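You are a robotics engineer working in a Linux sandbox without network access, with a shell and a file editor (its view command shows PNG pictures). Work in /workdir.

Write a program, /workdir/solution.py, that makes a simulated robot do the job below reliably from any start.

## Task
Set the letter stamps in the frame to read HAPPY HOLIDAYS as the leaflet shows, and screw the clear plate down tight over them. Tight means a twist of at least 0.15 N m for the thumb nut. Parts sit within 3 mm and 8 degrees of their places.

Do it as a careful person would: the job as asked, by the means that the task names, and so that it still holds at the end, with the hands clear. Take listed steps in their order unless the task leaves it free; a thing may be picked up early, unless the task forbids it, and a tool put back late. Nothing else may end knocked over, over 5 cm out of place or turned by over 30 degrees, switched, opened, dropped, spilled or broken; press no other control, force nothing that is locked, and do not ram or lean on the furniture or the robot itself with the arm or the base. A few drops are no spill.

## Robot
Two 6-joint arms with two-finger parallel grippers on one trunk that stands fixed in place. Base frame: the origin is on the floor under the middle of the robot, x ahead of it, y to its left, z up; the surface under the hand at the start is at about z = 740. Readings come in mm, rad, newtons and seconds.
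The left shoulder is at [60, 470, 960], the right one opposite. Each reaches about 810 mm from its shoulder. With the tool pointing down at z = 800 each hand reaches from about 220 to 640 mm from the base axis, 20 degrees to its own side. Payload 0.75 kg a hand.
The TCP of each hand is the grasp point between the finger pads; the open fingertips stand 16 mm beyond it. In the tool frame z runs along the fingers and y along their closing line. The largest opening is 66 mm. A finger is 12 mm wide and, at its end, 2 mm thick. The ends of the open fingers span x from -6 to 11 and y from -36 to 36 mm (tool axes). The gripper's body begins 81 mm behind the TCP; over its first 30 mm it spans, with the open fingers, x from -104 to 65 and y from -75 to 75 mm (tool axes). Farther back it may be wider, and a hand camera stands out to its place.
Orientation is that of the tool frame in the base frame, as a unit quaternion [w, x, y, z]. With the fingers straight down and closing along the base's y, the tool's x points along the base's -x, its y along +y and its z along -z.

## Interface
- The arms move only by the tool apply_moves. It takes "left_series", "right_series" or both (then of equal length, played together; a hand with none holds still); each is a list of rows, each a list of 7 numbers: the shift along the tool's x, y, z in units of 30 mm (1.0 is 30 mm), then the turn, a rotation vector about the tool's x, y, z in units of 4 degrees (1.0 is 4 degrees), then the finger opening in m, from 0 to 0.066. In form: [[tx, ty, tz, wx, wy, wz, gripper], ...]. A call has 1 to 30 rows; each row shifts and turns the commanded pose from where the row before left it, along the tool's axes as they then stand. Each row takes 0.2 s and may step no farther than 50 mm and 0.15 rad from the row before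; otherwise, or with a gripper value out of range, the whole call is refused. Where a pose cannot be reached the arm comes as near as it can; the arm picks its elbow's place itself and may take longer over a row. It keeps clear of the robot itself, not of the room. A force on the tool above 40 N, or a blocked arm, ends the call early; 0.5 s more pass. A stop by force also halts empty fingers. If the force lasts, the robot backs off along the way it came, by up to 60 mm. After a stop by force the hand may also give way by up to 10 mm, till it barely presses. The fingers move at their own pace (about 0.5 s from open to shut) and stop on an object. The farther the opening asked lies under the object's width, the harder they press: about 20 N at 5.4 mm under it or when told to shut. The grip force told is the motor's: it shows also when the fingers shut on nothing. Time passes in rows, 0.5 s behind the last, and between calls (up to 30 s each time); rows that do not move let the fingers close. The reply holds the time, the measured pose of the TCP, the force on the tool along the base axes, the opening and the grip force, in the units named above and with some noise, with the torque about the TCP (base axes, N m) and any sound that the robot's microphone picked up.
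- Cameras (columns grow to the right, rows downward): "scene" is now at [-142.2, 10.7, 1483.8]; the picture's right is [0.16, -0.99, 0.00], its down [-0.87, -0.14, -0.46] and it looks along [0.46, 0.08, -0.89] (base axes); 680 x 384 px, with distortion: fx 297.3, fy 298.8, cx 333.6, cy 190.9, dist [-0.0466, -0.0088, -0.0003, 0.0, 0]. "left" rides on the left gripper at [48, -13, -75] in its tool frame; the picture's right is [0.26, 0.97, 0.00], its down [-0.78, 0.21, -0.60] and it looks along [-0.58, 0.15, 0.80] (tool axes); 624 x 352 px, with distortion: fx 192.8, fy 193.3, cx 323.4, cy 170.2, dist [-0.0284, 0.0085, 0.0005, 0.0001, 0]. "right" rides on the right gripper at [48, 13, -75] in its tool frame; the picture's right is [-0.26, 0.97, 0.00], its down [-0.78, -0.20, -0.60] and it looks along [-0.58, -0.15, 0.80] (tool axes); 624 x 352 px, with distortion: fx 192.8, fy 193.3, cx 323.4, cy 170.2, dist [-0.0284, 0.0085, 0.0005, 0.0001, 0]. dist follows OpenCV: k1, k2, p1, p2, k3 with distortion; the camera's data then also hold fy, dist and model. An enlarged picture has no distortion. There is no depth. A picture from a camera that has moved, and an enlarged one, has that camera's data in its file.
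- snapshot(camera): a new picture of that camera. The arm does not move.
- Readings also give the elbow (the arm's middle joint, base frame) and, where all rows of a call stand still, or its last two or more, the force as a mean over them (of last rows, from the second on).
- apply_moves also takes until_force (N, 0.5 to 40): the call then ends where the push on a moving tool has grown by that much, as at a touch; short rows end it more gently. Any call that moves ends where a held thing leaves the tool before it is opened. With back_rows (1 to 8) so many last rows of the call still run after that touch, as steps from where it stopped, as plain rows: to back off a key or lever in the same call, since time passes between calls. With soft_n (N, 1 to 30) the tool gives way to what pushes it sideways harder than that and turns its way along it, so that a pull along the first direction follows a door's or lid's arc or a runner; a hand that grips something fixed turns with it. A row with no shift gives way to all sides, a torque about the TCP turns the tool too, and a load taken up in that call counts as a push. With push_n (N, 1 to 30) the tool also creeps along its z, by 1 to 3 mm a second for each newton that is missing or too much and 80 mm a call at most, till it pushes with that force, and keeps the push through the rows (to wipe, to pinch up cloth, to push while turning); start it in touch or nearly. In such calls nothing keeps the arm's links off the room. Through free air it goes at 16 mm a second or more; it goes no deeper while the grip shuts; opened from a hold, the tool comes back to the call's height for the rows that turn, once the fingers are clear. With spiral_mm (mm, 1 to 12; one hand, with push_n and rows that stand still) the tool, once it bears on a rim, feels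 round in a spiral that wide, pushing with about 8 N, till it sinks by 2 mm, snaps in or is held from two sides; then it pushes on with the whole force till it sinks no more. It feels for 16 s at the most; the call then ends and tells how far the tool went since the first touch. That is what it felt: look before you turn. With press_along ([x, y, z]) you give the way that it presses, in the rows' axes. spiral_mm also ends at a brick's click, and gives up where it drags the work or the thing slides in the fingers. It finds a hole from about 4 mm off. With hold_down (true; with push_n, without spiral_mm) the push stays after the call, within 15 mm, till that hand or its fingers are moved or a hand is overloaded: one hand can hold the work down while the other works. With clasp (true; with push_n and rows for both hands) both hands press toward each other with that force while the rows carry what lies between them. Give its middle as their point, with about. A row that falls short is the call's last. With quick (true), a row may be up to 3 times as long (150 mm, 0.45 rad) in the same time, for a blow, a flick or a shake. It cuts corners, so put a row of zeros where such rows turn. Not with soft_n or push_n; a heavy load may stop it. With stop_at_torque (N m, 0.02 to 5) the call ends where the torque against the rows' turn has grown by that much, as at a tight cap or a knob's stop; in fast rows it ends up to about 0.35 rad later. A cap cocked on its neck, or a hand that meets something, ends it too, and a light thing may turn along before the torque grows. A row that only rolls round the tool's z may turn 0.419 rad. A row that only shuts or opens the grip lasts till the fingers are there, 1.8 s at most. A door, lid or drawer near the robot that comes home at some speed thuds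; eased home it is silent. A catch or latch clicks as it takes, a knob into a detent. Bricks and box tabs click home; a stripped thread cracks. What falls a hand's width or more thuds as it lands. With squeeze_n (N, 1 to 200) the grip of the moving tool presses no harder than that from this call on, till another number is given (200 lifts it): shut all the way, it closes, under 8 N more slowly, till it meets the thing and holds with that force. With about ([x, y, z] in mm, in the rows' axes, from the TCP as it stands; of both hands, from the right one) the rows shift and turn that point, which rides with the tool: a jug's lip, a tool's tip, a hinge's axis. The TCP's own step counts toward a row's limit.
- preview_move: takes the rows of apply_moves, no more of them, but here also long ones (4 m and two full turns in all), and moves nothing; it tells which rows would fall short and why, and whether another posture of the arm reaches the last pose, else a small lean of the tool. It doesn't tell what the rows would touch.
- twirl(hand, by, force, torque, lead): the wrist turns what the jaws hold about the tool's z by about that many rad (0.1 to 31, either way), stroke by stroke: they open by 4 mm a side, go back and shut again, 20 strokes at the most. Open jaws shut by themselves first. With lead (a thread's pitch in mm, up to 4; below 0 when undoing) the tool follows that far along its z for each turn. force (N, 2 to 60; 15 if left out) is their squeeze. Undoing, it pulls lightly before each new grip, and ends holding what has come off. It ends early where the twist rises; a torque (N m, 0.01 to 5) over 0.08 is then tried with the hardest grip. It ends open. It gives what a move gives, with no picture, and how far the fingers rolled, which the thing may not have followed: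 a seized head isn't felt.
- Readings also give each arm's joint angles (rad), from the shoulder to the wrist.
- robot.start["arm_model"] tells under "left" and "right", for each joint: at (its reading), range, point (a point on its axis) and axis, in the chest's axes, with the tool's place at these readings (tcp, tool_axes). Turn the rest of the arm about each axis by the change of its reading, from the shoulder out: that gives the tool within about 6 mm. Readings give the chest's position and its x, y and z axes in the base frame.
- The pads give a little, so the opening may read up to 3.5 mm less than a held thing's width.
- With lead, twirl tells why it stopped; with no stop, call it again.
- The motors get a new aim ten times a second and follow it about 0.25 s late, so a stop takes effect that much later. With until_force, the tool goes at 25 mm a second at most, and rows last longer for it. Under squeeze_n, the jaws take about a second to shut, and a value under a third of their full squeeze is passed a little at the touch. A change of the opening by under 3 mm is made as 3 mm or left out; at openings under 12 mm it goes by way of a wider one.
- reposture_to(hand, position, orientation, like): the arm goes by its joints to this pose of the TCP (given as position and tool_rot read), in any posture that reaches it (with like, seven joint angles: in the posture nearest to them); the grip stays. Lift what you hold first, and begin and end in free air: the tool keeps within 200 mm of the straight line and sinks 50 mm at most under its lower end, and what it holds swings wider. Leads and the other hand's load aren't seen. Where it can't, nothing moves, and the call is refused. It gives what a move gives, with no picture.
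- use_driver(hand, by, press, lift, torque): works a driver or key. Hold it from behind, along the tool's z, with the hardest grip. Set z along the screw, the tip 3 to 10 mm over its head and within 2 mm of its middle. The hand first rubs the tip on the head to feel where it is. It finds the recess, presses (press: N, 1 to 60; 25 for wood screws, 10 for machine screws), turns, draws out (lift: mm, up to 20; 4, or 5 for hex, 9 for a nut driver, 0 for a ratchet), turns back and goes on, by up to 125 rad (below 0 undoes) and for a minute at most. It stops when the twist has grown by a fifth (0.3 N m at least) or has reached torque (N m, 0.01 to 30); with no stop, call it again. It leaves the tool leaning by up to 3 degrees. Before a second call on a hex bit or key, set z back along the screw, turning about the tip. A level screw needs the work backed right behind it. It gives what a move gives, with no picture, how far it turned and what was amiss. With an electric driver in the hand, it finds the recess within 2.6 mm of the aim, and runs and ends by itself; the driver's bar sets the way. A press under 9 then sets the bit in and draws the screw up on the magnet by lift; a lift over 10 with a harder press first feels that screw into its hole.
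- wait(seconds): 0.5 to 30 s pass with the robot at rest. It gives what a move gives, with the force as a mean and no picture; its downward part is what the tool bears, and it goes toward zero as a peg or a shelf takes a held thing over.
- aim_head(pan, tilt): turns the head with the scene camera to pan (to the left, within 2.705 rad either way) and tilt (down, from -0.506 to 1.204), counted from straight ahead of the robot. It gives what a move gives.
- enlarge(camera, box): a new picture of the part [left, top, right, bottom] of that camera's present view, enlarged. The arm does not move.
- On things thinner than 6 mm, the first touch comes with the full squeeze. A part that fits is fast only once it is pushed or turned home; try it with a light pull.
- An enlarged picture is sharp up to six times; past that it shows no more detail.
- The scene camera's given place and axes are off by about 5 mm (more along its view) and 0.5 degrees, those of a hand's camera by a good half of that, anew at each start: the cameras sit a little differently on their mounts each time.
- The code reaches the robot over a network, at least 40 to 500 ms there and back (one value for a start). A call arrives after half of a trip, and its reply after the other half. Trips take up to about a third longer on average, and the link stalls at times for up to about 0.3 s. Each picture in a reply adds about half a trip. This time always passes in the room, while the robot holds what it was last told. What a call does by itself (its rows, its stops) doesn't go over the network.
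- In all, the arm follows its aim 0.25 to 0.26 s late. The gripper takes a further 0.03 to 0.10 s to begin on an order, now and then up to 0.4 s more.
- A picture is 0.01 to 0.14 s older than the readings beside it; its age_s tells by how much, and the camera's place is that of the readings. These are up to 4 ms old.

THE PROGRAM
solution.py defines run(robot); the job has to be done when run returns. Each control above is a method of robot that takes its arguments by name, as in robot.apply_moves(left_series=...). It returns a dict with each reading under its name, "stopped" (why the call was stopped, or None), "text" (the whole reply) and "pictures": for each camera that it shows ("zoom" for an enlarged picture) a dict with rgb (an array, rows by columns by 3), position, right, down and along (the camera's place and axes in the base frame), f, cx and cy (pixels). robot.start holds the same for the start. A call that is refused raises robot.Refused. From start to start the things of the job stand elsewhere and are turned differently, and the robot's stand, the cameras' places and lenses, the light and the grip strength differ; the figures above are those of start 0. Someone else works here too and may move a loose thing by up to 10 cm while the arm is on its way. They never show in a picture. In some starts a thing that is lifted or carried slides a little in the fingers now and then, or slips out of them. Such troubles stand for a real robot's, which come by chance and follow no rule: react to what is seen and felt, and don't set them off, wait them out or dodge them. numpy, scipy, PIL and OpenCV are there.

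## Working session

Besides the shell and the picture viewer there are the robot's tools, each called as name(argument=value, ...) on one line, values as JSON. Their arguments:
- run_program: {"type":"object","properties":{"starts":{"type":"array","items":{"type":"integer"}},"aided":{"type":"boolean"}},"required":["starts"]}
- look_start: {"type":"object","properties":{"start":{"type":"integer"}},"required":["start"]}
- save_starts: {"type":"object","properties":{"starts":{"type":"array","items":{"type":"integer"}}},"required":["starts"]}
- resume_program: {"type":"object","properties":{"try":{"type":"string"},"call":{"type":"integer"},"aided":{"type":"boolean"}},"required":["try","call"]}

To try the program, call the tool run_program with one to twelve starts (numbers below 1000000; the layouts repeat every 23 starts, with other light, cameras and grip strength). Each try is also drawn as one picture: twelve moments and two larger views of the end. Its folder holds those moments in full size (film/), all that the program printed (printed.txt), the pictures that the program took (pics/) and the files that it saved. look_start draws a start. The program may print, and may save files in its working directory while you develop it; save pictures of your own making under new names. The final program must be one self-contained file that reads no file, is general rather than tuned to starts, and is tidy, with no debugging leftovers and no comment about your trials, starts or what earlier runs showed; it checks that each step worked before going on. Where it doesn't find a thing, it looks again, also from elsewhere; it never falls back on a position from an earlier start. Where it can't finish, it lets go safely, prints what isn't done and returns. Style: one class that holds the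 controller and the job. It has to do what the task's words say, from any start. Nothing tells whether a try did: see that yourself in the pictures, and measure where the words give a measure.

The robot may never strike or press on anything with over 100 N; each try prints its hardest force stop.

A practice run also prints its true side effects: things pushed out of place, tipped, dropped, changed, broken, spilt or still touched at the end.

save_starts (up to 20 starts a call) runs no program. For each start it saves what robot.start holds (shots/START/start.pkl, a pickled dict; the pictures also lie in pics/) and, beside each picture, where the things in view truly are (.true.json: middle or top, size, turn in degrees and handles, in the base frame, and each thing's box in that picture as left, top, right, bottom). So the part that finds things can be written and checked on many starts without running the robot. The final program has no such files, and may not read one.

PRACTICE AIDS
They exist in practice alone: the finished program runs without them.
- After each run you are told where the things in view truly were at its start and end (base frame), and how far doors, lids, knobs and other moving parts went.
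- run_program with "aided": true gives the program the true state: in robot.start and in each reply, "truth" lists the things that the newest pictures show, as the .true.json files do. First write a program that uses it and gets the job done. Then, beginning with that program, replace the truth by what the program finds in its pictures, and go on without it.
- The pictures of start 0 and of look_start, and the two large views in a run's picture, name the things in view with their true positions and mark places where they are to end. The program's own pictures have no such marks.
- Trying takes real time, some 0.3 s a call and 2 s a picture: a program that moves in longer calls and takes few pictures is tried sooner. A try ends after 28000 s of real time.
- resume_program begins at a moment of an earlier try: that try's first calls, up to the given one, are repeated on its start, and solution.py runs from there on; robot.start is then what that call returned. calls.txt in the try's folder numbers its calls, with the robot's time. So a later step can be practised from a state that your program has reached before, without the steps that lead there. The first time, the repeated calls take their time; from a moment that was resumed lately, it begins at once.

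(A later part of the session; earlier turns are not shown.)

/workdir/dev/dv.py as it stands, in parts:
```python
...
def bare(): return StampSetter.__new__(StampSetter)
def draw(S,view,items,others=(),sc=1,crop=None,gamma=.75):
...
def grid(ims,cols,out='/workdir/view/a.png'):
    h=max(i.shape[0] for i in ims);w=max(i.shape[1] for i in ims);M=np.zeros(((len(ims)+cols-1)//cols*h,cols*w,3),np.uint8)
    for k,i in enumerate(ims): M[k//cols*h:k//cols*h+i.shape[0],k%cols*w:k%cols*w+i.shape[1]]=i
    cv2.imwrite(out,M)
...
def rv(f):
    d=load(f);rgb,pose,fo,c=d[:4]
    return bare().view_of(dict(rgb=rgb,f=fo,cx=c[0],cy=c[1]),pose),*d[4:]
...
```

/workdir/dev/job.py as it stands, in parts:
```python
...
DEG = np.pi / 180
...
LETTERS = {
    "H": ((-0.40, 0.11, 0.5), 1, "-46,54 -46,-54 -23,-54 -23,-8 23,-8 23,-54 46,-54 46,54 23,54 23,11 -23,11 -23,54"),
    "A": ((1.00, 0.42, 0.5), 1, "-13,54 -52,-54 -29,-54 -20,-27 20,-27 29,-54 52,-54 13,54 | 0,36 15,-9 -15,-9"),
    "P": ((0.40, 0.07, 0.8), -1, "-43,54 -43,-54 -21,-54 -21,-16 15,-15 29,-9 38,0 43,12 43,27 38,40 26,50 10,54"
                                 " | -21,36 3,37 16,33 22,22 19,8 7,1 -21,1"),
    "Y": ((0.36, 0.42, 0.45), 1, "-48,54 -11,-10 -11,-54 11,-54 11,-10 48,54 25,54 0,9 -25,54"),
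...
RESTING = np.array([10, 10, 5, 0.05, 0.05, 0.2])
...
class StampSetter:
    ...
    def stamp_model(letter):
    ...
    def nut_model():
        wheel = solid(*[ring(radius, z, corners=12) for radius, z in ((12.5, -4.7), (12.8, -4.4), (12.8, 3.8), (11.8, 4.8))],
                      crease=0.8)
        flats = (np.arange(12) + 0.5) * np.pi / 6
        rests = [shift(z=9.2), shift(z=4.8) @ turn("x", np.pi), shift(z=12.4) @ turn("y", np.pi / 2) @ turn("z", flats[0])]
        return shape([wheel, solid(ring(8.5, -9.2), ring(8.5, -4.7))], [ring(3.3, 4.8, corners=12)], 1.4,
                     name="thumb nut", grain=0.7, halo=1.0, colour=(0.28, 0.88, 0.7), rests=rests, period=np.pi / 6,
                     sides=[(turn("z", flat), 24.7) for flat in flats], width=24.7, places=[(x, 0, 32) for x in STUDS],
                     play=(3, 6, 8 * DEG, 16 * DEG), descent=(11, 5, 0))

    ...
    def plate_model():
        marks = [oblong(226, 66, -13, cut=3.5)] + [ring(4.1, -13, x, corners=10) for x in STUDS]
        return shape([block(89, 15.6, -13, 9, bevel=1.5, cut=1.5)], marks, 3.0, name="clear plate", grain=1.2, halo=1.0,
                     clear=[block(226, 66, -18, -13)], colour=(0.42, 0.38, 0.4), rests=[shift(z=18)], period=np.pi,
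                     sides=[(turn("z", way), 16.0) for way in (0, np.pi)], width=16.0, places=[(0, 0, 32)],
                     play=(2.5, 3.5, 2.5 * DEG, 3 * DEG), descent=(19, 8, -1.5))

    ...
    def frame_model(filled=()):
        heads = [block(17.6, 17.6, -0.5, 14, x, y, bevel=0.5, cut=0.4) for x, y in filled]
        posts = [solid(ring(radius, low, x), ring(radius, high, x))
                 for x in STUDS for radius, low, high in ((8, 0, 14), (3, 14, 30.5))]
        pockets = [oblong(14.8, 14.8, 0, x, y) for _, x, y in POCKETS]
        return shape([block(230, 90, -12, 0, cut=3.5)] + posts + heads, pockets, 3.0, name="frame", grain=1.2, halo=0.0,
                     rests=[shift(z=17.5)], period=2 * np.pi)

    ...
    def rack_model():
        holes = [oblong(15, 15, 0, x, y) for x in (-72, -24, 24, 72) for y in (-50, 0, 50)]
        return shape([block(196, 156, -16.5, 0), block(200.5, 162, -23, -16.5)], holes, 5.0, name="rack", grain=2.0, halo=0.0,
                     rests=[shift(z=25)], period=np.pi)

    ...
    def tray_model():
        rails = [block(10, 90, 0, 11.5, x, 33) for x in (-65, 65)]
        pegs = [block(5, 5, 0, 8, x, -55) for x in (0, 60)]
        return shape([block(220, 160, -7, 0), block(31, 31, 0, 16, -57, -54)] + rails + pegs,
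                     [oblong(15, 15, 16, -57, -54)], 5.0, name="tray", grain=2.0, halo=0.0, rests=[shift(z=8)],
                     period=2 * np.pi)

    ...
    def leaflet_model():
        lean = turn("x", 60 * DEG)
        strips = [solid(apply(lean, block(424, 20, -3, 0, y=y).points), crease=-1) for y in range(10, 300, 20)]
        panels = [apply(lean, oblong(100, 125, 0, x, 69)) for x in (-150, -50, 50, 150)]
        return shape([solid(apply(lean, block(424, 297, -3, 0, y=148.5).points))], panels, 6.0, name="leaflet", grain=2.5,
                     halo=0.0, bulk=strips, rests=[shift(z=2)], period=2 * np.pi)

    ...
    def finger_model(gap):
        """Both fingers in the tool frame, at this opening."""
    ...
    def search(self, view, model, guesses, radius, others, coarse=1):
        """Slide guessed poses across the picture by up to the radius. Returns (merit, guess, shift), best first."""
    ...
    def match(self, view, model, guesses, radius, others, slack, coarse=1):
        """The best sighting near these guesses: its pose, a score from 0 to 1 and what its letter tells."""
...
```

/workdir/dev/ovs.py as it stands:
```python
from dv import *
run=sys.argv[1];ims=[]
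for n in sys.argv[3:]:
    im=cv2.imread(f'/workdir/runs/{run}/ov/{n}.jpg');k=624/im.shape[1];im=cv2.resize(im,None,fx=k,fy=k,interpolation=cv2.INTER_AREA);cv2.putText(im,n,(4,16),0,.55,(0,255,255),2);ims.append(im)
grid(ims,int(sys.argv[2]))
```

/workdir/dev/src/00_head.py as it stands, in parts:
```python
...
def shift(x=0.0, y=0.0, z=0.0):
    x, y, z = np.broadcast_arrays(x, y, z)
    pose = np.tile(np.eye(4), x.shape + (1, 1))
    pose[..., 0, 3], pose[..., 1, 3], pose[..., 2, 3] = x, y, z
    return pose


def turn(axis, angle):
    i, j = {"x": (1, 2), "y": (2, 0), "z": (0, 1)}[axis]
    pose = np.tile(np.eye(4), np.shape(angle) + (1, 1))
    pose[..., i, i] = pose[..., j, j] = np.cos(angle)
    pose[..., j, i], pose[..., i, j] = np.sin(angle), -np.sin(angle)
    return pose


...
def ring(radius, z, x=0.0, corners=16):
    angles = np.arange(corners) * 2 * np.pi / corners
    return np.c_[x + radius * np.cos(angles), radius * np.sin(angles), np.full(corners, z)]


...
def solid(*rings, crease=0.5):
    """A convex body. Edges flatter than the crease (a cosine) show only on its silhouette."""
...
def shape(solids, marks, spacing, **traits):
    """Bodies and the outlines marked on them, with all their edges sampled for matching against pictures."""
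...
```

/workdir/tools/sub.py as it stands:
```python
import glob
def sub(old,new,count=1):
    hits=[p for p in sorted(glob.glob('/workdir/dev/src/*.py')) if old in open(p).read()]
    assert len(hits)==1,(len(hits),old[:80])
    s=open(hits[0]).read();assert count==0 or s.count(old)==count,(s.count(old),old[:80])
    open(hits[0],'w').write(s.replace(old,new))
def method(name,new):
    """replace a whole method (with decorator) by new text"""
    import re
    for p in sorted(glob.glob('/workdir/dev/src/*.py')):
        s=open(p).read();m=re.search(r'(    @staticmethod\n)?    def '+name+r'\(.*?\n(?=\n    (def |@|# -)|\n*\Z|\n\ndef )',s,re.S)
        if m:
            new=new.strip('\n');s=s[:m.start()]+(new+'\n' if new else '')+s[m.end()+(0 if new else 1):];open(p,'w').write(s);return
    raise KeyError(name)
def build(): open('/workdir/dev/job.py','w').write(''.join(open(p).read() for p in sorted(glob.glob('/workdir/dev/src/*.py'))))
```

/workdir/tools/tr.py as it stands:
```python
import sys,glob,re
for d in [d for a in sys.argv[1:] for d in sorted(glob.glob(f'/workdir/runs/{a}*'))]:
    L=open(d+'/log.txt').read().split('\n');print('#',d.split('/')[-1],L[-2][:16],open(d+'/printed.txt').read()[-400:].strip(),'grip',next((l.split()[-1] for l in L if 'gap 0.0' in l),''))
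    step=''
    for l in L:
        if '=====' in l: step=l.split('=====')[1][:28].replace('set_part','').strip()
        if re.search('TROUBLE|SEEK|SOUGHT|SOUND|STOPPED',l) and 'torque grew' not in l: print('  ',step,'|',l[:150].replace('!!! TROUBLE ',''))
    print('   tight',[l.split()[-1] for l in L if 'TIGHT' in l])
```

```bash
cd /workdir; python3 tools/tr.py 028 | cut -c1-160 | uniq -f6 -c | head -90; awk -F'[][ ]+' '{n=$2+0} n>=205 && n<=262' runs/028_start8/log.txt | cut -c1-190 | head -50
```

```text
      1 # 028_start4 [850 1500s]  SEA Done. Twist on the nuts: 0.23 N m, 0.26 N m grip 32.7
      1    haul_frame 12 | [86 167s] it is not where it was
      1    stamp A (-21.0, 20 | [278 522s] it does not sit right
      1    stamp D (10.5, -20 | [473 816s] it has turned in the fingers
      1    stamp D (10.5, -20 | [498 856s] it has turned in the fingers
      1    stamp Y (52.5, -20 | [576 985s] it does not go down
      1    tight ['0.23', '0.26']
      1 # 028_start5 [833 1518s]  SEA Done. Twist on the nuts: 0.23 N m, 0.28 N m grip 32.6
      1    stamp H (-42.0, 20 | [151 272s] it is not where it was
      1    stamp H (-73.5, -2 | [305 560s] it is not where it was
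      1    stamp H (-73.5, -2 | [339 631s] it is not where it was
      1    stamp H (-73.5, -2 | [361 679s] no grasp holds good
      1    stamp O (-52.5, -2 | [442 829s] it does not go down
      1    stamp O (-52.5, -2 | [451 839s] it does not go down
      1    tight ['0.23', '0.28']
      1 # 028_start6 [907 1769s]  SEA Done. Twist on the nuts: 0.24 N m, 0.25 N m grip 33.3
      1    haul_frame 12 | [106 242s] it is not where it was
      1    stamp P (0.0, 20.0 | [223 484s] it does not go down
      1    screw_on (100.0, 0, 32) | [628 1260s] STOPPED apply_moves stopped in row 7 (right hand): the held thing left the tool; the commanded pose is now the
      1    screw_on (100.0, 0, 32) | [629 1263s] it slipped out of the fingers
      1    screw_on (100.0, 0, 32) | [661 1317s] it does not sit right
      1    screw_on (100.0, 0, 32) | [700 1395s] it does not sit right
      1    screw_on (100.0, 0, 32) | [737 1453s] it does not sit right
      1    screw_on (100.0, 0, 32) | [778 1528s] it does not sit right
      1    screw_on (100.0, 0, 32) | [793 1548s] STOPPED apply_moves stopped in row 12 (left hand): the held thing left the tool; the commanded pose is now the
      1    screw_on (100.0, 0, 32) | [794 1554s] it slipped out of the fingers
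      1    tight ['0.24', '0.25']
      1 # 028_start7 [703 1311s]  SEA Done. Twist on the nuts: 0.24 N m, 0.24 N m grip 30.6
      1    tight ['0.24', '0.24']
      1 # 028_start8 [385 844s] !!! T Stopped, as no grasp holds good. Not done: stamp P, stamp Y, stamp H, stamp O, stamp L, stamp I, stamp D, stamp A, stamp Y, stamp 
      1    stamp H (-42.0, 20 | [179 391s] it does not go down
      1    stamp P (21.0, 20. | [241 501s] no grasp holds good
      1    stamp P (21.0, 20. | [253 530s] no grasp holds good
      1    stamp P (21.0, 20. | [265 560s] no grasp holds good
      1    stamp P (21.0, 20. | [277 589s] no grasp holds good
      1    stamp P (21.0, 20. | [287 610s] no grasp holds good
      1    stamp P (21.0, 20. | [297 631s] no grasp holds good
      1    stamp P (21.0, 20. | [307 652s] no grasp holds good
      1    stamp P (21.0, 20. | [319 684s] no grasp holds good
      1    stamp P (21.0, 20. | [329 707s] no grasp holds good
      1    stamp P (21.0, 20. | [341 737s] no grasp holds good
      1    stamp P (21.0, 20. | [354 770s] no grasp holds good
      1    stamp P (21.0, 20. | [365 800s] no grasp holds good
      1    stamp P (21.0, 20. | [375 820s] no grasp holds good
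      1    stamp P (21.0, 20. | [385 844s] no grasp holds good
      1    tight []
      1 # 028_start9 [628 1255s]  SEA Done. Twist on the nuts: 0.23 N m, 0.24 N m grip 33.3
      1    tight ['0.23', '0.24']
[206 435s]   settle 2 [1.3, -0.0, -0.3] -> [-0.4, 0.6, -0.5] 0.29
[207 437s]   sink 2.5 miss [0.1, -0.7, -0.9] F [0.5, 0.3, -0.2]
[208 439s]   sink 2.5 miss [0.7, -0.9, 0.8] F [-0.2, 3.2, 0.7]
[209 440s]   gap 28 27.8 0.1
[211 442s]   m52 frame 0.73 [337.1, 38.6, 759.4] y86.0 t0.0 d [0.0, 0.1, 1.9] 0.1 TRUE [340.0, 37.0, 764.0] 86.0
[211 442s]   m53 frame 0.73 [337.1, 38.6, 759.4] y86.0 t0.0 d [0.0, 0.1, 1.9] 0.1 TRUE [340.0, 37.0, 764.0] 86.0
[211 442s]   m54 frame 0.73 [337.1, 38.6, 759.4] y86.0 t0.0 d [0.0, 0.1, 1.9] 0.1 TRUE [340.0, 37.0, 764.0] 86.0
[211 442s]   m55 stamp A 0.73 [316.1, 18.9, 766.2] y86.7 t2.0 d [-0.1, 0.4, 0.9] 2.3 v [0.0, -8.6, -12.8, -8.4] TRUE [319.0, 17.0, 757.0] 87.0
[211 442s]  SEAT stamp A True [-21.1, 19.6, 6.8] y0.7 t2.1
[211 442s] ===== set_part stamp P (0.0, 20.0, 7)
[211 442s]  plan stamp P left lean 10 depth -2.5 w18  [-0.2, -0.37, 0.67, -0.2, 1.14, 0.83] 0.6s
[211 442s]  plan stamp P left lean 0 depth 3.5 w18  [-0.34, -0.74, 1.38, -0.06, 0.91, -1.97] 0.0s
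[211 442s]  plan stamp P left lean 0 depth 3.5 w18  [-0.34, -0.74, 1.38, -0.06, 0.91, -1.97] 0.0s
[214 449s]   m56 stamp P 0.60 [495.1, 306.2, 772.0] y-90.4 t1.8 d [-2.5, -0.7, 1.2] 1.8 v [0.0, -20.0, -15.4, -20.8] TRUE [499.0, 304.0, 764.0] -90.0
[214 449s]  plan stamp P left lean 2 depth 3.5 w18  [-0.35, -0.74, 1.37, -0.02, 0.93, -2.0] 0.0s
[215 450s]   settle 0 [0.1, -0.0, 0.6] -> [0.1, -0.0, 0.6] 0.19
[216 453s]   settle 0 [-0.3, 0.4, -0.9] -> [-0.3, 0.4, -0.9] 0.06
[217 454s]   gap 0.0 16.8 33.0
[219 456s]   m57 stamp P 0.59 [494.4, 306.4, 804.5] y-90.2 t1.6 d [0.3, -0.7, -0.4] 0.7 v [0.0, -21.1, -16.5, -21.3] TRUE [498.0, 304.0, 797.0] -90.0
[219 456s]   grip True [3.5, -0.1, 14.3] moved [0.7, -0.3, 0.3] [-0.3, 0.6, 0.0]
[219 456s]  plan stamp P left lean 1 True [317.2, 40.0, 766.4] y86.0 t0.0 [-1.02, -0.63, 1.18, -0.07, 1.0, 0.57] 0.0s
[223 469s]   m58 stamp P 0.70 [317.9, 38.7, 803.1] y85.7 t0.9 d [-0.0, -0.4, -0.9] 1.0 v [0.0, -11.2, -8.6, -11.5] TRUE [321.0, 37.0, 793.0] 86.0
[223 469s]   grip True [3.1, -0.1, 15.1] moved [-0.4, -0.0, 0.9] [0.5, 0.9, 0.2]
[223 469s]   m59 frame 0.77 [337.3, 37.9, 759.1] y86.2 t0.0 d [0.2, -0.7, 1.6] 0.2 TRUE [340.0, 37.0, 764.0] 86.0
[225 473s]   settle 1 [-1.2, 0.4, -0.7] -> [-1.0, -0.4, -0.3] 0.29
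[226 473s]   m60 stamp P 0.70 [317.4, 39.1, 785.1] y86.1 t0.4 d [0.0, -0.0, -0.1] 0.1 v [0.0, -11.9, -8.9, -12.1] TRUE [321.0, 38.0, 776.0] 87.0
[226 473s]   grip True [3.1, -0.1, 15.2] moved [-0.0, 0.0, 0.1] [0.1, 0.1, -0.0]
[226 473s]   m61 frame 0.73 [337.0, 37.6, 758.8] y85.9 t0.0 d [-0.3, -0.3, 1.3] 1.2 TRUE [340.0, 37.0, 764.0] 86.0
[226 473s]   m62 frame 0.73 [337.0, 37.6, 758.8] y85.9 t0.0 d [-0.3, -0.3, 1.3] 0.3 TRUE [340.0, 37.0, 764.0] 86.0
[226 473s]   m63 frame 0.73 [337.0, 37.6, 758.8] y85.9 t0.0 d [-0.3, -0.3, 1.3] 1.2 TRUE [340.0, 37.0, 764.0] 86.0
[227 475s]   settle 1 [-0.6, 0.5, -0.3] -> [0.1, 0.0, -0.5] 0.44
[228 477s]   sink 2.5 miss [0.3, 1.3, -2.1] F [-0.2, -0.1, -3.8]
[229 479s]   sink 2.5 miss [0.6, 0.3, 2.4] F [1.5, -0.9, 5.7]
[230 480s]   gap 28 27.8 0.0
[232 482s]   m64 frame 0.68 [337.5, 37.8, 758.9] y86.4 t0.0 d [0.5, 0.2, 1.4] 0.4 TRUE [340.0, 37.0, 764.0] 86.0
[232 482s]   m65 frame 0.67 [337.5, 37.8, 758.9] y86.4 t0.0 d [0.5, 0.2, 1.4] 0.4 TRUE [340.0, 37.0, 764.0] 86.0
[232 482s]   m66 frame 0.68 [337.5, 37.8, 758.9] y86.4 t0.0 d [0.5, 0.2, 1.4] 0.4 TRUE [340.0, 37.0, 764.0] 86.0
[232 482s]   m67 stamp P 0.73 [317.5, 39.4, 767.6] y85.8 t1.9 d [0.1, -0.4, 0.9] 1.7 v [0.0, -13.7, -10.4, -12.7] TRUE [321.0, 37.0, 757.0] 86.0
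[232 482s]  SEAT stamp P True [0.3, 20.0, 8.7] y-0.5 t1.9
[232 482s] ===== set_part stamp P (21.0, 20.0, 7)
[232 482s]  plan stamp P left lean 10 depth -2.5 w18  [-0.2, -0.37, 0.67, -0.2, 1.14, 0.83] 0.6s
[232 482s]  plan stamp P left lean 10 depth -2.5 w18  [-0.2, -0.37, 0.67, -0.2, 1.14, 0.83] 0.9s
[235 489s]   m68 stamp P 0.70 [636.5, 317.3, 761.0] y118.9 t0.3 d [0.5, 1.1, -2.0] 1.4 v [0.0, -21.2, -13.9, -19.6] TRUE [640.0, 314.0, 755.0] 119.0
[235 489s]  plan stamp P left lean 0 depth -2.5 w18  [-0.25, -0.22, 0.38, -0.06, 1.41, 2.33] 0.7s
[238 495s]   m69 stamp P 0.72 [637.0, 317.2, 762.3] y119.1 t0.6 d [0.6, -0.1, 1.4] 0.4 v [0.0, -19.9, -13.8, -20.2] TRUE [640.0, 314.0, 755.0] 119.0
[238 495s]  plan stamp P left lean 10 depth -2.5 w18  [-0.2, -0.35, 0.64, -0.21, 1.16, 0.86] 0.7s
[241 501s]   m70 stamp P 0.68 [636.3, 317.3, 761.5] y119.1 t0.4 d [-0.7, 0.1, -0.9] 0.4 v [0.0, -21.3, -14.5, -20.2] TRUE [640.0, 314.0, 755.0] 119.0
[241 501s]  plan stamp P left lean -0 depth -2.5 w18  [-0.24, -0.23, 0.39, -0.06, 1.39, -2.37] 1.2s
[241 501s] !!! TROUBLE no grasp holds good
[242 504s]  plan stamp P left lean -0 depth -2.5 w18  [-0.24, -0.23, 0.39, -0.06, 1.39, -2.37] 0.9s
```

```bash
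cd /workdir; awk -F'[][ ]+' '{n=$2+0} n>=612 && n<=830' runs/028_start6/log.txt | grep -v -E "settle|frame 0|grip True|gap 3|NUT left|roll" | cut -c1-175 | head -110
```

```text
[619 1245s]  TIGHT 0.24
[621 1247s]   m242 thumb nut 0.63 [334.8, -44.9, 785.5] y-176.2 t0.5 d [-0.1, 0.2, -3.8] 23.2 TRUE [331.0, -45.0, 784.0] 94.0
[621 1247s]  SEAT thumb nut True [-99.8, 0.1, 28.2] y96.8 t0.5
[621 1247s] ===== screw_on (100.0, 0, 32)
[621 1247s]  plan thumb nut right lean 30 depth 0.5 w25  [0.31, -0.98, 2.17, 1.04, 0.64, -2.44] 0.1s
[621 1247s]  plan thumb nut right lean 30 depth 0.5 w25  [0.31, -0.98, 2.17, 1.04, 0.64, -2.44] 0.1s
[624 1254s]   m243 thumb nut 0.74 [300.4, -280.2, 749.8] y-29.7 t0.2 d [-0.3, -0.3, 0.6] 29.7 TRUE [331.0, -45.0, 784.0] 94.0
[624 1254s]  plan thumb nut right lean 30 depth 3.5 w25  [0.31, -0.97, 2.17, 1.04, 0.64, -2.44] 0.1s
[627 1260s]   gap 0.0 24.1 32.5
[628 1260s] STOPPED apply_moves stopped in row 7 (right hand): the held thing left the tool; the commanded pose is now the
[629 1263s] !!! TROUBLE it slipped out of the fingers
[630 1264s]   gap 11 11.0 0.0
[641 1275s] SURVEY thumb nut [272.3, -308.8, 749.2] y9.4 t0.0
[641 1275s]   overview m244
[641 1275s]  plan thumb nut right lean 30 depth 0.5 w25  [0.24, -1.01, 2.24, 0.92, 0.69, -2.57] 0.1s
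[641 1275s]  plan thumb nut right lean 30 depth 0.5 w25  [0.24, -1.01, 2.24, 0.92, 0.69, -2.57] 0.1s
[645 1288s]   m245 thumb nut 0.63 [274.6, -311.2, 745.6] y8.8 t0.3 d [2.3, -2.4, -3.6] 0.7 TRUE [331.0, -45.0, 784.0] 94.0
[645 1288s]  plan thumb nut right lean 30 depth 0.5 w25  [0.22, -0.99, 2.23, 0.93, 0.69, -2.58] 0.2s
[648 1294s]   gap 0.0 24.1 32.9
[650 1296s]   m246 thumb nut 0.59 [276.9, -309.9, 779.0] y8.1 t1.9 d [0.8, 1.4, -0.3] 2.3 TRUE [331.0, -45.0, 784.0] 94.0
[650 1296s]  plan thumb nut right lean 29 True [345.2, 154.7, 789.5] y-32.9 t0.0 [1.11, -0.3, 0.53, 0.14, 0.86, -0.21] 0.1s
[653 1304s]   m247 thumb nut 0.62 [346.6, 154.4, 814.1] y-33.6 t0.8 d [0.6, 0.9, -0.8] 1.1 TRUE [331.0, -45.0, 784.0] 94.0
[655 1307s]   m251 thumb nut 0.62 [343.3, 153.6, 798.9] y-32.4 t0.2 d [-0.3, -0.5, 0.4] 0.5 TRUE [331.0, -45.0, 784.0] 94.0
[657 1311s]   sink 2.5 miss [0.1, 0.6, 1.9] F [-0.2, -1.6, -1.8]
[658 1313s]   sink 2.5 miss [0.3, 0.2, 2.0] F [-5.3, -9.8, -1.0]
[661 1317s]   m258 thumb nut 0.67 [344.4, 155.3, 780.9] y-29.5 t0.8 d [-0.3, 0.4, -9.6] 3.5 TRUE [331.0, -45.0, 784.0] 94.0
[661 1317s]  SEAT thumb nut False [100.5, 0.3, 24.1] y-116.6 t0.8
[661 1317s] !!! TROUBLE it does not sit right
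[661 1317s]  plan thumb nut left lean -1 depth 0.5 w25  [-0.84, -0.87, 1.58, -0.0, 0.89, -0.66] 0.3s
[667 1339s]   m262 thumb nut 0.67 [343.5, 155.0, 783.7] y-29.3 t0.9 d [-0.9, -0.2, 2.8] 1.3 TRUE [331.0, -45.0, 784.0] 94.0
[667 1339s]  SEAT thumb nut False [100.1, 1.1, 25.9] y-116.4 t0.9
[667 1339s]  plan thumb nut left lean 1 depth 3.5 w25  [-0.84, -0.88, 1.6, -0.01, 0.85, -0.67] 0.3s
[670 1343s]   m263 thumb nut 0.71 [343.7, 155.2, 783.7] y-29.2 t0.9 d [0.2, 0.1, 0.0] 0.1 TRUE [331.0, -45.0, 784.0] 94.0
[670 1343s]  plan thumb nut left lean 1 depth 3.5 w25  [-0.84, -0.88, 1.6, -0.01, 0.85, -0.67] 0.3s
[673 1350s]   gap 0.0 24.1 32.9
[675 1352s]   m264 thumb nut 0.68 [342.8, 154.9, 817.5] y-29.0 t0.1 d [-0.2, -0.6, -0.4] 0.7 TRUE [331.0, -45.0, 784.0] 94.0
[675 1352s]  plan thumb nut left lean 1 True [300.0, 330.0, 749.2] y90.0 t0.0 [-0.53, -1.09, 2.19, 0.0, 0.5, -2.45] 0.3s
[678 1358s]   m265 thumb nut 0.78 [299.6, 329.8, 783.7] y89.8 t0.4 d [0.0, -0.1, 0.1] 0.2 TRUE [331.0, -45.0, 784.0] 94.0
[680 1363s]   sink 2.5 miss [-0.0, -0.0, 0.0] F [0.6, -1.4, -1.0]
[682 1366s]  plan thumb nut left lean 0 depth 3.5 w25  [-0.52, -1.09, 2.19, -0.02, 0.48, -2.43] 0.2s
[682 1366s]  plan thumb nut left lean 0 depth 3.5 w25  [-0.52, -1.09, 2.19, -0.02, 0.48, -2.43] 0.1s
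[685 1369s]   m266 thumb nut 0.71 [300.4, 329.6, 746.1] y89.8 t0.8 d [0.5, -0.3, -3.1] 0.8 TRUE [331.0, -45.0, 784.0] 94.0
[685 1369s]  plan thumb nut left lean 1 depth 0.5 w25  [-0.53, -1.08, 2.18, -0.01, 0.5, -2.43] 0.2s
[688 1375s]   gap 0.0 24.1 32.9
[690 1377s]   m267 thumb nut 0.77 [301.2, 329.0, 779.8] y90.1 t0.7 d [0.4, 0.5, -0.9] 1.0 TRUE [331.0, -45.0, 784.0] 94.0
[690 1377s]  plan thumb nut left lean 1 True [344.6, 154.9, 789.8] y-92.9 t0.0 [-0.83, -0.9, 1.6, -0.01, 0.88, 0.45] 0.1s
[693 1385s]   m268 thumb nut 0.78 [344.3, 154.7, 814.6] y-93.3 t4.6 d [0.1, -0.1, -2.0] 4.7 TRUE [331.0, -45.0, 784.0] 94.0
[695 1388s]   m270 thumb nut 0.79 [344.7, 155.9, 801.5] y-93.2 t0.3 d [-0.1, 0.1, 0.2] 0.3 TRUE [331.0, -45.0, 784.0] 94.0
[696 1390s]   sink 2.5 miss [-0.4, 0.1, -0.4] F [-1.5, 2.2, -1.0]
[697 1392s]   sink 2.5 miss [0.1, -0.5, 0.5] F [-0.4, 0.3, -1.3]
[700 1395s]   m273 thumb nut 0.73 [345.4, 155.4, 783.5] y-92.4 t1.1 d [0.7, 0.5, -7.2] 1.0 TRUE [331.0, -45.0, 784.0] 94.0
[700 1395s]  SEAT thumb nut False [100.3, -0.2, 25.7] y-179.5 t1.1
[700 1395s] !!! TROUBLE it does not sit right
[700 1395s]  plan thumb nut left lean 1 depth 3.5 w25  [-0.82, -0.88, 1.6, -0.03, 0.85, 0.46] 0.3s
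[703 1399s]   m277 thumb nut 0.72 [345.2, 155.0, 783.2] y-92.6 t1.2 d [-0.2, -0.3, -0.3] 0.3 TRUE [331.0, -45.0, 784.0] 94.0
[703 1399s]  SEAT thumb nut False [100.2, -0.2, 25.6] y-179.6 t1.1
[703 1399s]  plan thumb nut left lean 1 depth 3.5 w25  [-0.82, -0.88, 1.6, -0.04, 0.85, 0.47] 0.3s
[706 1403s]   m278 thumb nut 0.74 [345.2, 155.4, 783.4] y-92.4 t0.7 d [0.0, 0.4, 0.2] 0.5 TRUE [331.0, -45.0, 784.0] 94.0
[706 1403s]  plan thumb nut left lean 1 depth 3.5 w25  [-0.83, -0.88, 1.59, -0.03, 0.86, 0.46] 0.3s
[709 1409s]   gap 0.0 24.1 33.3
[711 1411s]   m279 thumb nut 0.77 [345.5, 155.8, 817.6] y-91.9 t0.4 d [-0.1, -0.1, 0.1] 0.7 TRUE [331.0, -45.0, 784.0] 94.0
[711 1411s]  plan thumb nut left lean 1 True [300.0, 330.0, 749.2] y-120.0 t0.0 [-0.52, -1.09, 2.19, -0.04, 0.49, 1.27] 0.3s
[714 1416s]   m280 thumb nut 0.69 [300.2, 329.0, 782.6] y-119.8 t0.4 d [0.0, -0.1, -0.2] 0.5 TRUE [331.0, -45.0, 784.0] 94.0
[716 1420s]   sink 2.5 miss [0.3, -0.4, 0.6] F [-0.9, -0.1, -1.8]
[718 1424s]  plan thumb nut left lean 0 depth 3.5 w25  [-0.52, -1.09, 2.19, -0.02, 0.48, 1.24] 0.1s
[718 1424s]  plan thumb nut left lean 0 depth 3.5 w25  [-0.52, -1.09, 2.19, -0.02, 0.48, 1.24] 0.1s
[721 1427s]   m281 thumb nut 0.66 [300.7, 330.0, 745.6] y-120.5 t1.2 d [0.4, 0.5, -3.6] 1.3 TRUE [331.0, -45.0, 784.0] 94.0
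[721 1427s]  plan thumb nut left lean 1 depth 0.5 w25  [-0.51, -1.08, 2.19, -0.06, 0.49, 1.3] 0.2s
[725 1434s]   gap 0.0 24.1 32.5
[727 1436s]   m282 thumb nut 0.70 [302.4, 329.2, 779.0] y-120.0 t1.2 d [0.8, -1.1, -0.7] 1.0 TRUE [331.0, -45.0, 784.0] 94.0
[727 1436s]  plan thumb nut left lean -1 True [345.0, 154.8, 789.6] y177.1 t0.1 [-0.83, -0.88, 1.57, -0.01, 0.91, 2.03] 0.2s
[730 1442s]   m283 thumb nut 0.73 [345.3, 155.6, 816.7] y176.9 t0.7 d [-0.3, -0.1, -0.7] 0.9 TRUE [331.0, -45.0, 784.0] 94.0
[732 1445s]   m287 thumb nut 0.71 [345.4, 155.3, 801.1] y177.3 t0.3 d [0.0, 0.0, 0.0] 0.5 TRUE [331.0, -45.0, 784.0] 94.0
[733 1448s]   sink 2.5 miss [-0.2, -0.1, -0.2] F [1.9, -2.3, -1.7]
[734 1450s]   sink 2.5 miss [-0.2, 0.1, -0.3] F [-1.6, 1.7, -0.9]
[737 1453s]   m294 thumb nut 0.67 [345.8, 155.7, 782.8] y176.6 t1.2 d [0.8, 0.6, -7.6] 1.4 TRUE [331.0, -45.0, 784.0] 94.0
[737 1453s]  SEAT thumb nut False [101.0, -0.2, 24.4] y89.7 t1.3
[737 1453s] !!! TROUBLE it does not sit right
[737 1453s]  plan thumb nut left lean 1 depth 0.5 w25  [-0.82, -0.87, 1.57, -0.04, 0.9, 2.06] 0.3s
[740 1457s]   m298 thumb nut 0.68 [345.8, 155.5, 782.6] y176.5 t1.4 d [-0.0, -0.1, -0.2] 0.2 TRUE [331.0, -45.0, 784.0] 94.0
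[740 1457s]  SEAT thumb nut False [100.9, -0.2, 24.1] y89.6 t1.4
[740 1457s]  plan thumb nut left lean 1 depth 0.5 w25  [-0.82, -0.87, 1.57, -0.04, 0.9, 2.06] 0.3s
[743 1461s]   m299 thumb nut 0.67 [345.9, 155.7, 783.4] y176.8 t1.3 d [0.1, 0.2, 0.8] 0.7 TRUE [331.0, -45.0, 784.0] 94.0
[743 1461s]  plan thumb nut left lean 1 depth 0.5 w25  [-0.82, -0.87, 1.58, -0.05, 0.89, 2.06] 0.3s
[746 1467s]   gap 0.0 24.1 33.0
[748 1469s]   m300 thumb nut 0.72 [346.4, 154.7, 817.4] y176.8 t0.9 d [-0.5, -0.3, -0.1] 0.6 TRUE [331.0, -45.0, 784.0] 94.0
[748 1469s]  plan thumb nut left lean 1 True [300.0, 330.0, 749.2] y90.0 t0.0 [-0.53, -1.1, 2.18, -0.0, 0.51, -2.45] 0.3s
[752 1481s]   m301 thumb nut 0.75 [300.0, 329.2, 782.2] y90.0 t1.6 d [-0.0, -0.1, -0.5] 1.7 TRUE [331.0, -45.0, 784.0] 94.0
[754 1486s]   sink 2.5 miss [0.4, -0.4, 0.4] F [0.9, -1.3, -0.8]
[756 1489s]  plan thumb nut left lean 0 depth 3.5 w25  [-0.52, -1.09, 2.19, -0.02, 0.48, -2.43] 0.1s
[756 1489s]  plan thumb nut left lean 0 depth 3.5 w25  [-0.52, -1.09, 2.19, -0.02, 0.48, -2.43] 0.1s
[759 1492s]   m302 thumb nut 0.71 [301.5, 328.8, 745.9] y89.8 t0.8 d [1.1, -0.8, -3.3] 0.9 TRUE [331.0, -45.0, 784.0] 94.0
[759 1492s]  plan thumb nut left lean 1 depth 0.5 w25  [-0.52, -1.08, 2.17, -0.02, 0.5, -2.43] 0.2s
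[762 1498s]   gap 0.0 24.1 33.3
[764 1500s]   m303 thumb nut 0.78 [302.2, 328.2, 780.4] y89.8 t0.3 d [-0.0, 0.6, -0.6] 0.5 TRUE [331.0, -45.0, 784.0] 94.0
[764 1500s]  plan thumb nut left lean 0 True [345.6, 154.6, 790.5] y146.9 t0.0 [-0.83, -0.89, 1.57, -0.03, 0.91, 2.56] 0.1s
[768 1513s]   m304 thumb nut 0.72 [345.9, 155.4, 816.7] y145.2 t0.9 d [-0.6, 0.1, -1.3] 1.9 TRUE [331.0, -45.0, 784.0] 94.0
[770 1516s]   m306 thumb nut 0.71 [346.9, 154.5, 801.4] y148.4 t0.4 d [0.1, 0.0, 0.3] 1.5 TRUE [331.0, -45.0, 784.0] 94.0
[774 1523s]   sink 2.5 miss [1.1, 0.1, 0.2] F [0.2, 0.3, -1.0]
[775 1525s]   sink 2.5 miss [0.1, -0.1, -0.9] F [3.7, -3.3, -1.8]
[778 1528s]   m311 thumb nut 0.65 [346.4, 154.8, 782.7] y146.9 t1.7 d [0.8, -0.2, -7.0] 1.8 TRUE [331.0, -45.0, 784.0] 94.0
[778 1528s]  SEAT thumb nut False [100.2, -1.2, 24.7] y59.8 t1.8
[778 1528s] !!! TROUBLE it does not sit right
[778 1528s]  plan thumb nut left lean 2 depth 0.5 w25  [-0.82, -0.86, 1.56, -0.05, 0.91, 2.59] 0.3s
[781 1532s]   m313 thumb nut 0.68 [346.4, 154.6, 782.5] y146.5 t1.8 d [0.0, -0.1, -0.2] 0.4 TRUE [331.0, -45.0, 784.0] 94.0
[781 1532s]  SEAT thumb nut False [100.2, -0.9, 24.3] y59.6 t1.8
[781 1532s]  plan thumb nut left lean 2 depth 0.5 w25  [-0.82, -0.86, 1.56, -0.05, 0.91, 2.6] 0.3s
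[784 1536s]   m314 thumb nut 0.65 [346.5, 154.4, 783.3] y147.1 t1.6 d [0.1, -0.2, 0.8] 0.6 TRUE [331.0, -45.0, 784.0] 94.0
[784 1536s]  plan thumb nut left lean 2 depth 0.5 w25  [-0.82, -0.86, 1.56, -0.04, 0.91, 2.58] 0.4s
[790 1546s]   gap 0.0 24.1 33.0
```

```bash
cd /workdir/dev; python3 ovs.py 028_start6 2 243 245 266 263 270 242;  awk -F'[][ ]+' '{n=$2+0} n>=790 && n<=830' ../runs/028_start6/log.txt | grep -v -E "settle|frame 0|grip True|gap 3|NUT left|roll" | cut -c1-175 | head -20
```

```text
[790 1546s]   gap 0.0 24.1 33.0
[792 1548s]   m315 thumb nut 0.66 [347.5, 154.0, 817.2] y147.1 t0.7 d [-0.6, 0.0, -0.0] 1.2 TRUE [331.0, -45.0, 784.0] 94.0
[792 1548s]  plan thumb nut left lean 1 True [300.0, 330.0, 749.2] y75.0 t0.0 [-0.53, -1.09, 2.18, -0.0, 0.51, -2.19] 0.3s
[793 1548s] STOPPED apply_moves stopped in row 12 (left hand): the held thing left the tool; the commanded pose is now the
[794 1554s] !!! TROUBLE it slipped out of the fingers
[795 1555s]   gap 11 11.0 0.1
[806 1566s] SURVEY thumb nut [338.2, 185.0, 749.2] y14.8 t0.0
[806 1566s]   overview m316
[806 1566s]  plan thumb nut left lean 20 depth 3.5 w25  [-0.65, -0.91, 1.91, -0.7, 0.46, 1.46] 0.1s
[806 1566s]  plan thumb nut left lean 20 depth 3.5 w25  [-0.65, -0.91, 1.91, -0.7, 0.46, 1.46] 0.1s
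[810 1579s]   m317 thumb nut 0.76 [338.9, 185.8, 749.4] y14.8 t0.7 d [0.7, 0.8, 0.2] 0.7 TRUE [331.0, -45.0, 784.0] 94.0
[810 1579s]  plan thumb nut left lean 11 depth 3.5 w25  [-0.72, -0.9, 1.83, -0.3, 0.55, 1.02] 0.2s
[813 1585s]   gap 0.0 24.1 32.8
[815 1588s]   m318 thumb nut 0.83 [339.0, 185.1, 783.2] y14.3 t0.5 d [-0.0, -0.2, 0.0] 0.5 TRUE [331.0, -45.0, 784.0] 94.0
[815 1588s]  plan thumb nut left lean 10 True [345.5, 154.5, 790.2] y26.9 t0.0 [-0.78, -0.95, 1.73, -0.18, 0.67, 0.63] 0.2s
[818 1592s]   m319 thumb nut 0.75 [345.1, 155.2, 816.8] y26.5 t0.7 d [0.1, -0.4, -0.6] 0.7 TRUE [331.0, -45.0, 784.0] 94.0
[820 1595s]   m321 thumb nut 0.75 [345.2, 156.1, 799.6] y26.9 t0.0 d [0.0, -0.2, -0.2] 0.3 TRUE [331.0, -45.0, 784.0] 94.0
[822 1599s]   sink 2.5 miss [-0.2, 0.1, 0.0] F [-1.1, -0.1, -1.8]
[823 1600s]   sink 2.5 miss [0.6, -0.1, 2.4] F [-2.1, 2.2, 3.4]
[826 1604s]   m324 thumb nut 0.76 [345.4, 155.5, 793.0] y28.0 t0.5 d [0.2, 0.4, 1.0] 1.1 TRUE [331.0, -45.0, 784.0] 94.0
```

View /workdir/view/a.png

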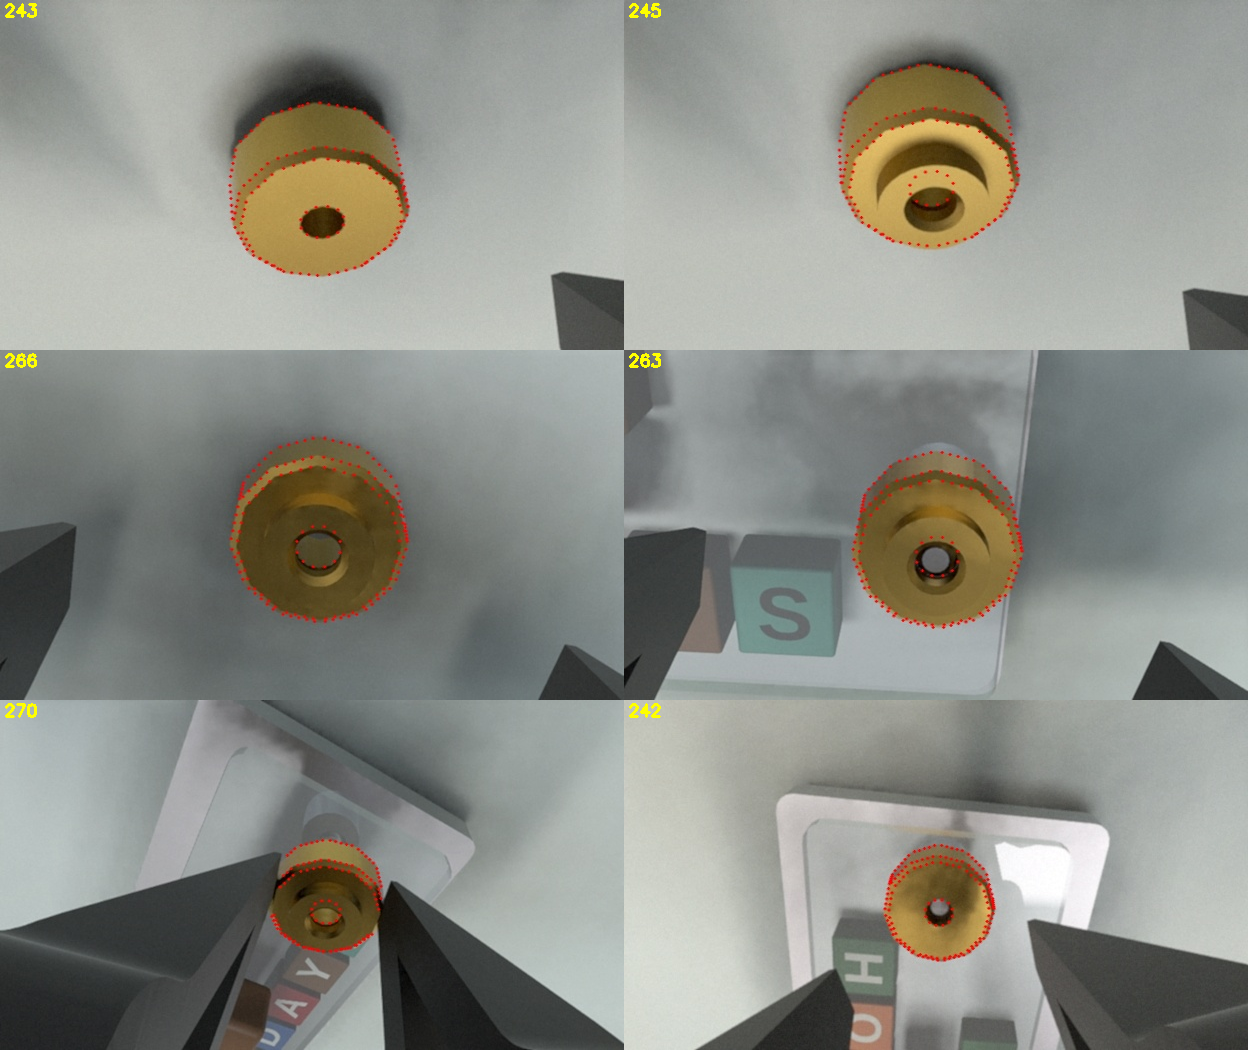

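```bash
cd /workdir; cat > /tmp/e4.py <<'E'
import sys; sys.path.insert(0,'/workdir/tools')
from sub import *
sub('''        return shape([wheel, solid(ring(8.5, -9.2), ring(8.5, -4.7))], [ring(3.3, 4.8, corners=12)], 1.4,''',
'''        collar, bore = solid(ring(8.5, -9.2), ring(8.5, -4.7)), solid(ring(4.2, -9.2), ring(4.2, -8.9))
        return shape([wheel, collar, bore], [ring(3.3, 4.8, corners=12)], 1.4,''')
build()
E
python3 /tmp/e4.py; cd dev; cat > q7.py <<'E'
from dv import *
import re
S=bare();m=S.nut_model();F=shift(z=0)@turn('x',np.pi)
def views(run,name):
    for l in open(f'/workdir/runs/{run}/log.txt'):
        g=re.search(r' m(\d+) '+name+r' (0\.\d+) \[([^\]]*)\]',l)
        if g and float(g[2])>.45: yield int(g[1]),float(g[2]),np.array(eval(g[3]))
MOD={'frame':S.frame_model(),'rack':S.rack_model(),'tray':S.tray_model(),'leaflet':S.leaflet_model(),'clear plate':S.plate_model(),'thumb nut':m,**{f'stamp {l}':S.stamp_model(l) for l in LETTERS}}
def case(run,n):
    v,name,G,radius,slack,oth,lg,rg=rv(f'/workdir/runs/{run}/ov/{n}.pkl')
    others=[Bag(model=MOD[a] if a else S.finger_model(lg if T[1,3]>-1e9 and abs(lg-0)>=0 and v.pose[1,3]>-1e9 and LEFT(v,T) else rg),pose=T) for a,T in oth];v.fingers=others[-1:]
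    return v,G,radius,slack,others
def LEFT(v,T): return (inv(T)@v.pose)[1,3]<0
if __name__=='__main__':
  out=[]
  for run in ['028_start6','028_start4','028_start9','026_start11','026_start2']:
    rows=[]
    for n,sc,p in list(views(run,'thumb nut')):
        if not (p[2]<760 or run=='028_start6' and 244<n<316 and n%3==0 or n%7==0): continue
        v,G,radius,slack,others=case(run,n)
        a=S.match(v,m,G,radius,others,slack);b=S.match(v,m,a.pose@F@turn('z',np.array([-15,-7,0,7])*DEG),3,others,RESTING)
        rows.append(f"{n}:{a.score:.2f}/{b.score:.2f}@{a.pose[2,3]:.0f}/{b.pose[2,3]:.0f}")
    print(run,*rows)
E
python3 q7.py
```

```text
028_start6 25:0.69/0.51@750/749 222:0.69/0.40@750/750 224:0.77/0.60@813/811 231:0.70/0.54@792/791 238:0.66/0.44@787/786 243:0.74/0.45@750/749 245:0.63/0.52@746/745 246:0.59/0.51@779/778 258:0.67/0.53@781/780 264:0.68/0.49@817/817 266:0.71/0.44@746/745 267:0.77/0.46@780/779 270:0.79/0.56@802/800 273:0.73/0.52@783/782 279:0.77/0.51@818/817 280:0.69/0.50@783/782 281:0.68/0.50@746/745 282:0.70/0.53@779/778 287:0.71/0.53@801/799 294:0.67/0.56@783/782 300:0.72/0.49@817/817 301:0.75/0.50@782/781 302:0.71/0.47@746/745 303:0.78/0.47@780/779 306:0.71/0.58@801/798 315:0.66/0.52@817/817 317:0.76/0.44@749/749 329:0.75/0.43@789/788
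028_start4 290:0.81/0.42@750/749 294:0.73/0.39@799/799 301:0.68/0.43@790/789 311:0.83/0.36@750/749 315:0.71/0.41@802/801 322:0.82/0.39@793/791 329:0.84/0.47@787/787
028_start9 183:0.79/0.43@750/749 196:0.75/0.42@789/788 203:0.78/0.43@787/784 204:0.82/0.33@750/750 217:0.81/0.47@791/789 224:0.73/0.49@787/787
026_start11 158:0.79/0.32@750/750 168:0.83/0.50@791/790 183:0.81/0.38@753/752 184:0.85/0.38@752/752 185:0.76/0.34@752/752 189:0.83/0.43@800/798 196:0.77/0.49@791/790 203:0.78/0.56@787/786
026_start2 195:0.76/0.37@750/749 196:0.65/0.35@781/781 210:0.79/0.49@791/789 217:0.83/0.48@788/786 218:0.76/0.26@749/749 231:0.75/0.42@792/790 238:0.71/0.47@786/786
```

```bash
cd /workdir/dev; cat > q8.py <<'E'
from q7 import *
def nut(rc=7.6,zc=-9.2,rb=4.1,bev=1.0,zw=-4.7):
    wheel = solid(*[ring(radius, z, corners=12) for radius, z in ((12.8-bev, zw), (12.8, zw+bev), (12.8, 3.8), (11.8, 4.8))],crease=0.8)
    return shape([wheel,solid(ring(rc,zc),ring(rc,zw)),solid(ring(rb,zc),ring(rb,zc+.3))],[ring(3.3,4.8,corners=12)],1.4,grain=.7,halo=1.,colour=m.colour)
if __name__=='__main__':
  C=[]
  for n in (245,266,270,263,246,281):
    v,G,radius,slack,others=case('028_start6',n);a=S.match(v,m,G,radius,others,slack);C.append((v,a.pose@F,others))
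  def ev(**k):
    M=nut(**k);R=[S.match(v,M,T[None],2,o,RESTING) for v,T,o in C];return np.array([r.score for r in R]),R,M
  for k,vals in dict(rc=(7,7.3,7.6,8,8.5),zc=(-8.2,-8.7,-9.2,-9.7,-10.2),rb=(3.8,4.1,4.4),bev=(.3,.6,1.,1.3),zw=(-4.4,-4.7,-5.1)).items():
    print(k,[(x,round(ev(**{k:x})[0].mean(),3)) for x in vals])
  sc,R,M=ev();print(sc)
  grid([draw(S,v,[(M,r.pose)],o,sc=2,crop=420) for (v,T,o),r in zip(C,R)],3)
E
python3 q8.py
```

```text
rc [(7, np.float64(0.499)), (7.3, np.float64(0.534)), (7.6, np.float64(0.559)), (8, np.float64(0.573)), (8.5, np.float64(0.537))]
zc [(-8.2, np.float64(0.537)), (-8.7, np.float64(0.537)), (-9.2, np.float64(0.559)), (-9.7, np.float64(0.544)), (-10.2, np.float64(0.513))]
rb [(3.8, np.float64(0.548)), (4.1, np.float64(0.559)), (4.4, np.float64(0.552))]
bev [(0.3, np.float64(0.513)), (0.6, np.float64(0.498)), (1.0, np.float64(0.559)), (1.3, np.float64(0.455))]
zw [(-4.4, np.float64(0.538)), (-4.7, np.float64(0.559)), (-5.1, np.float64(0.561))]
[0.42 0.61 0.62 0.56 0.63 0.5 ]
```

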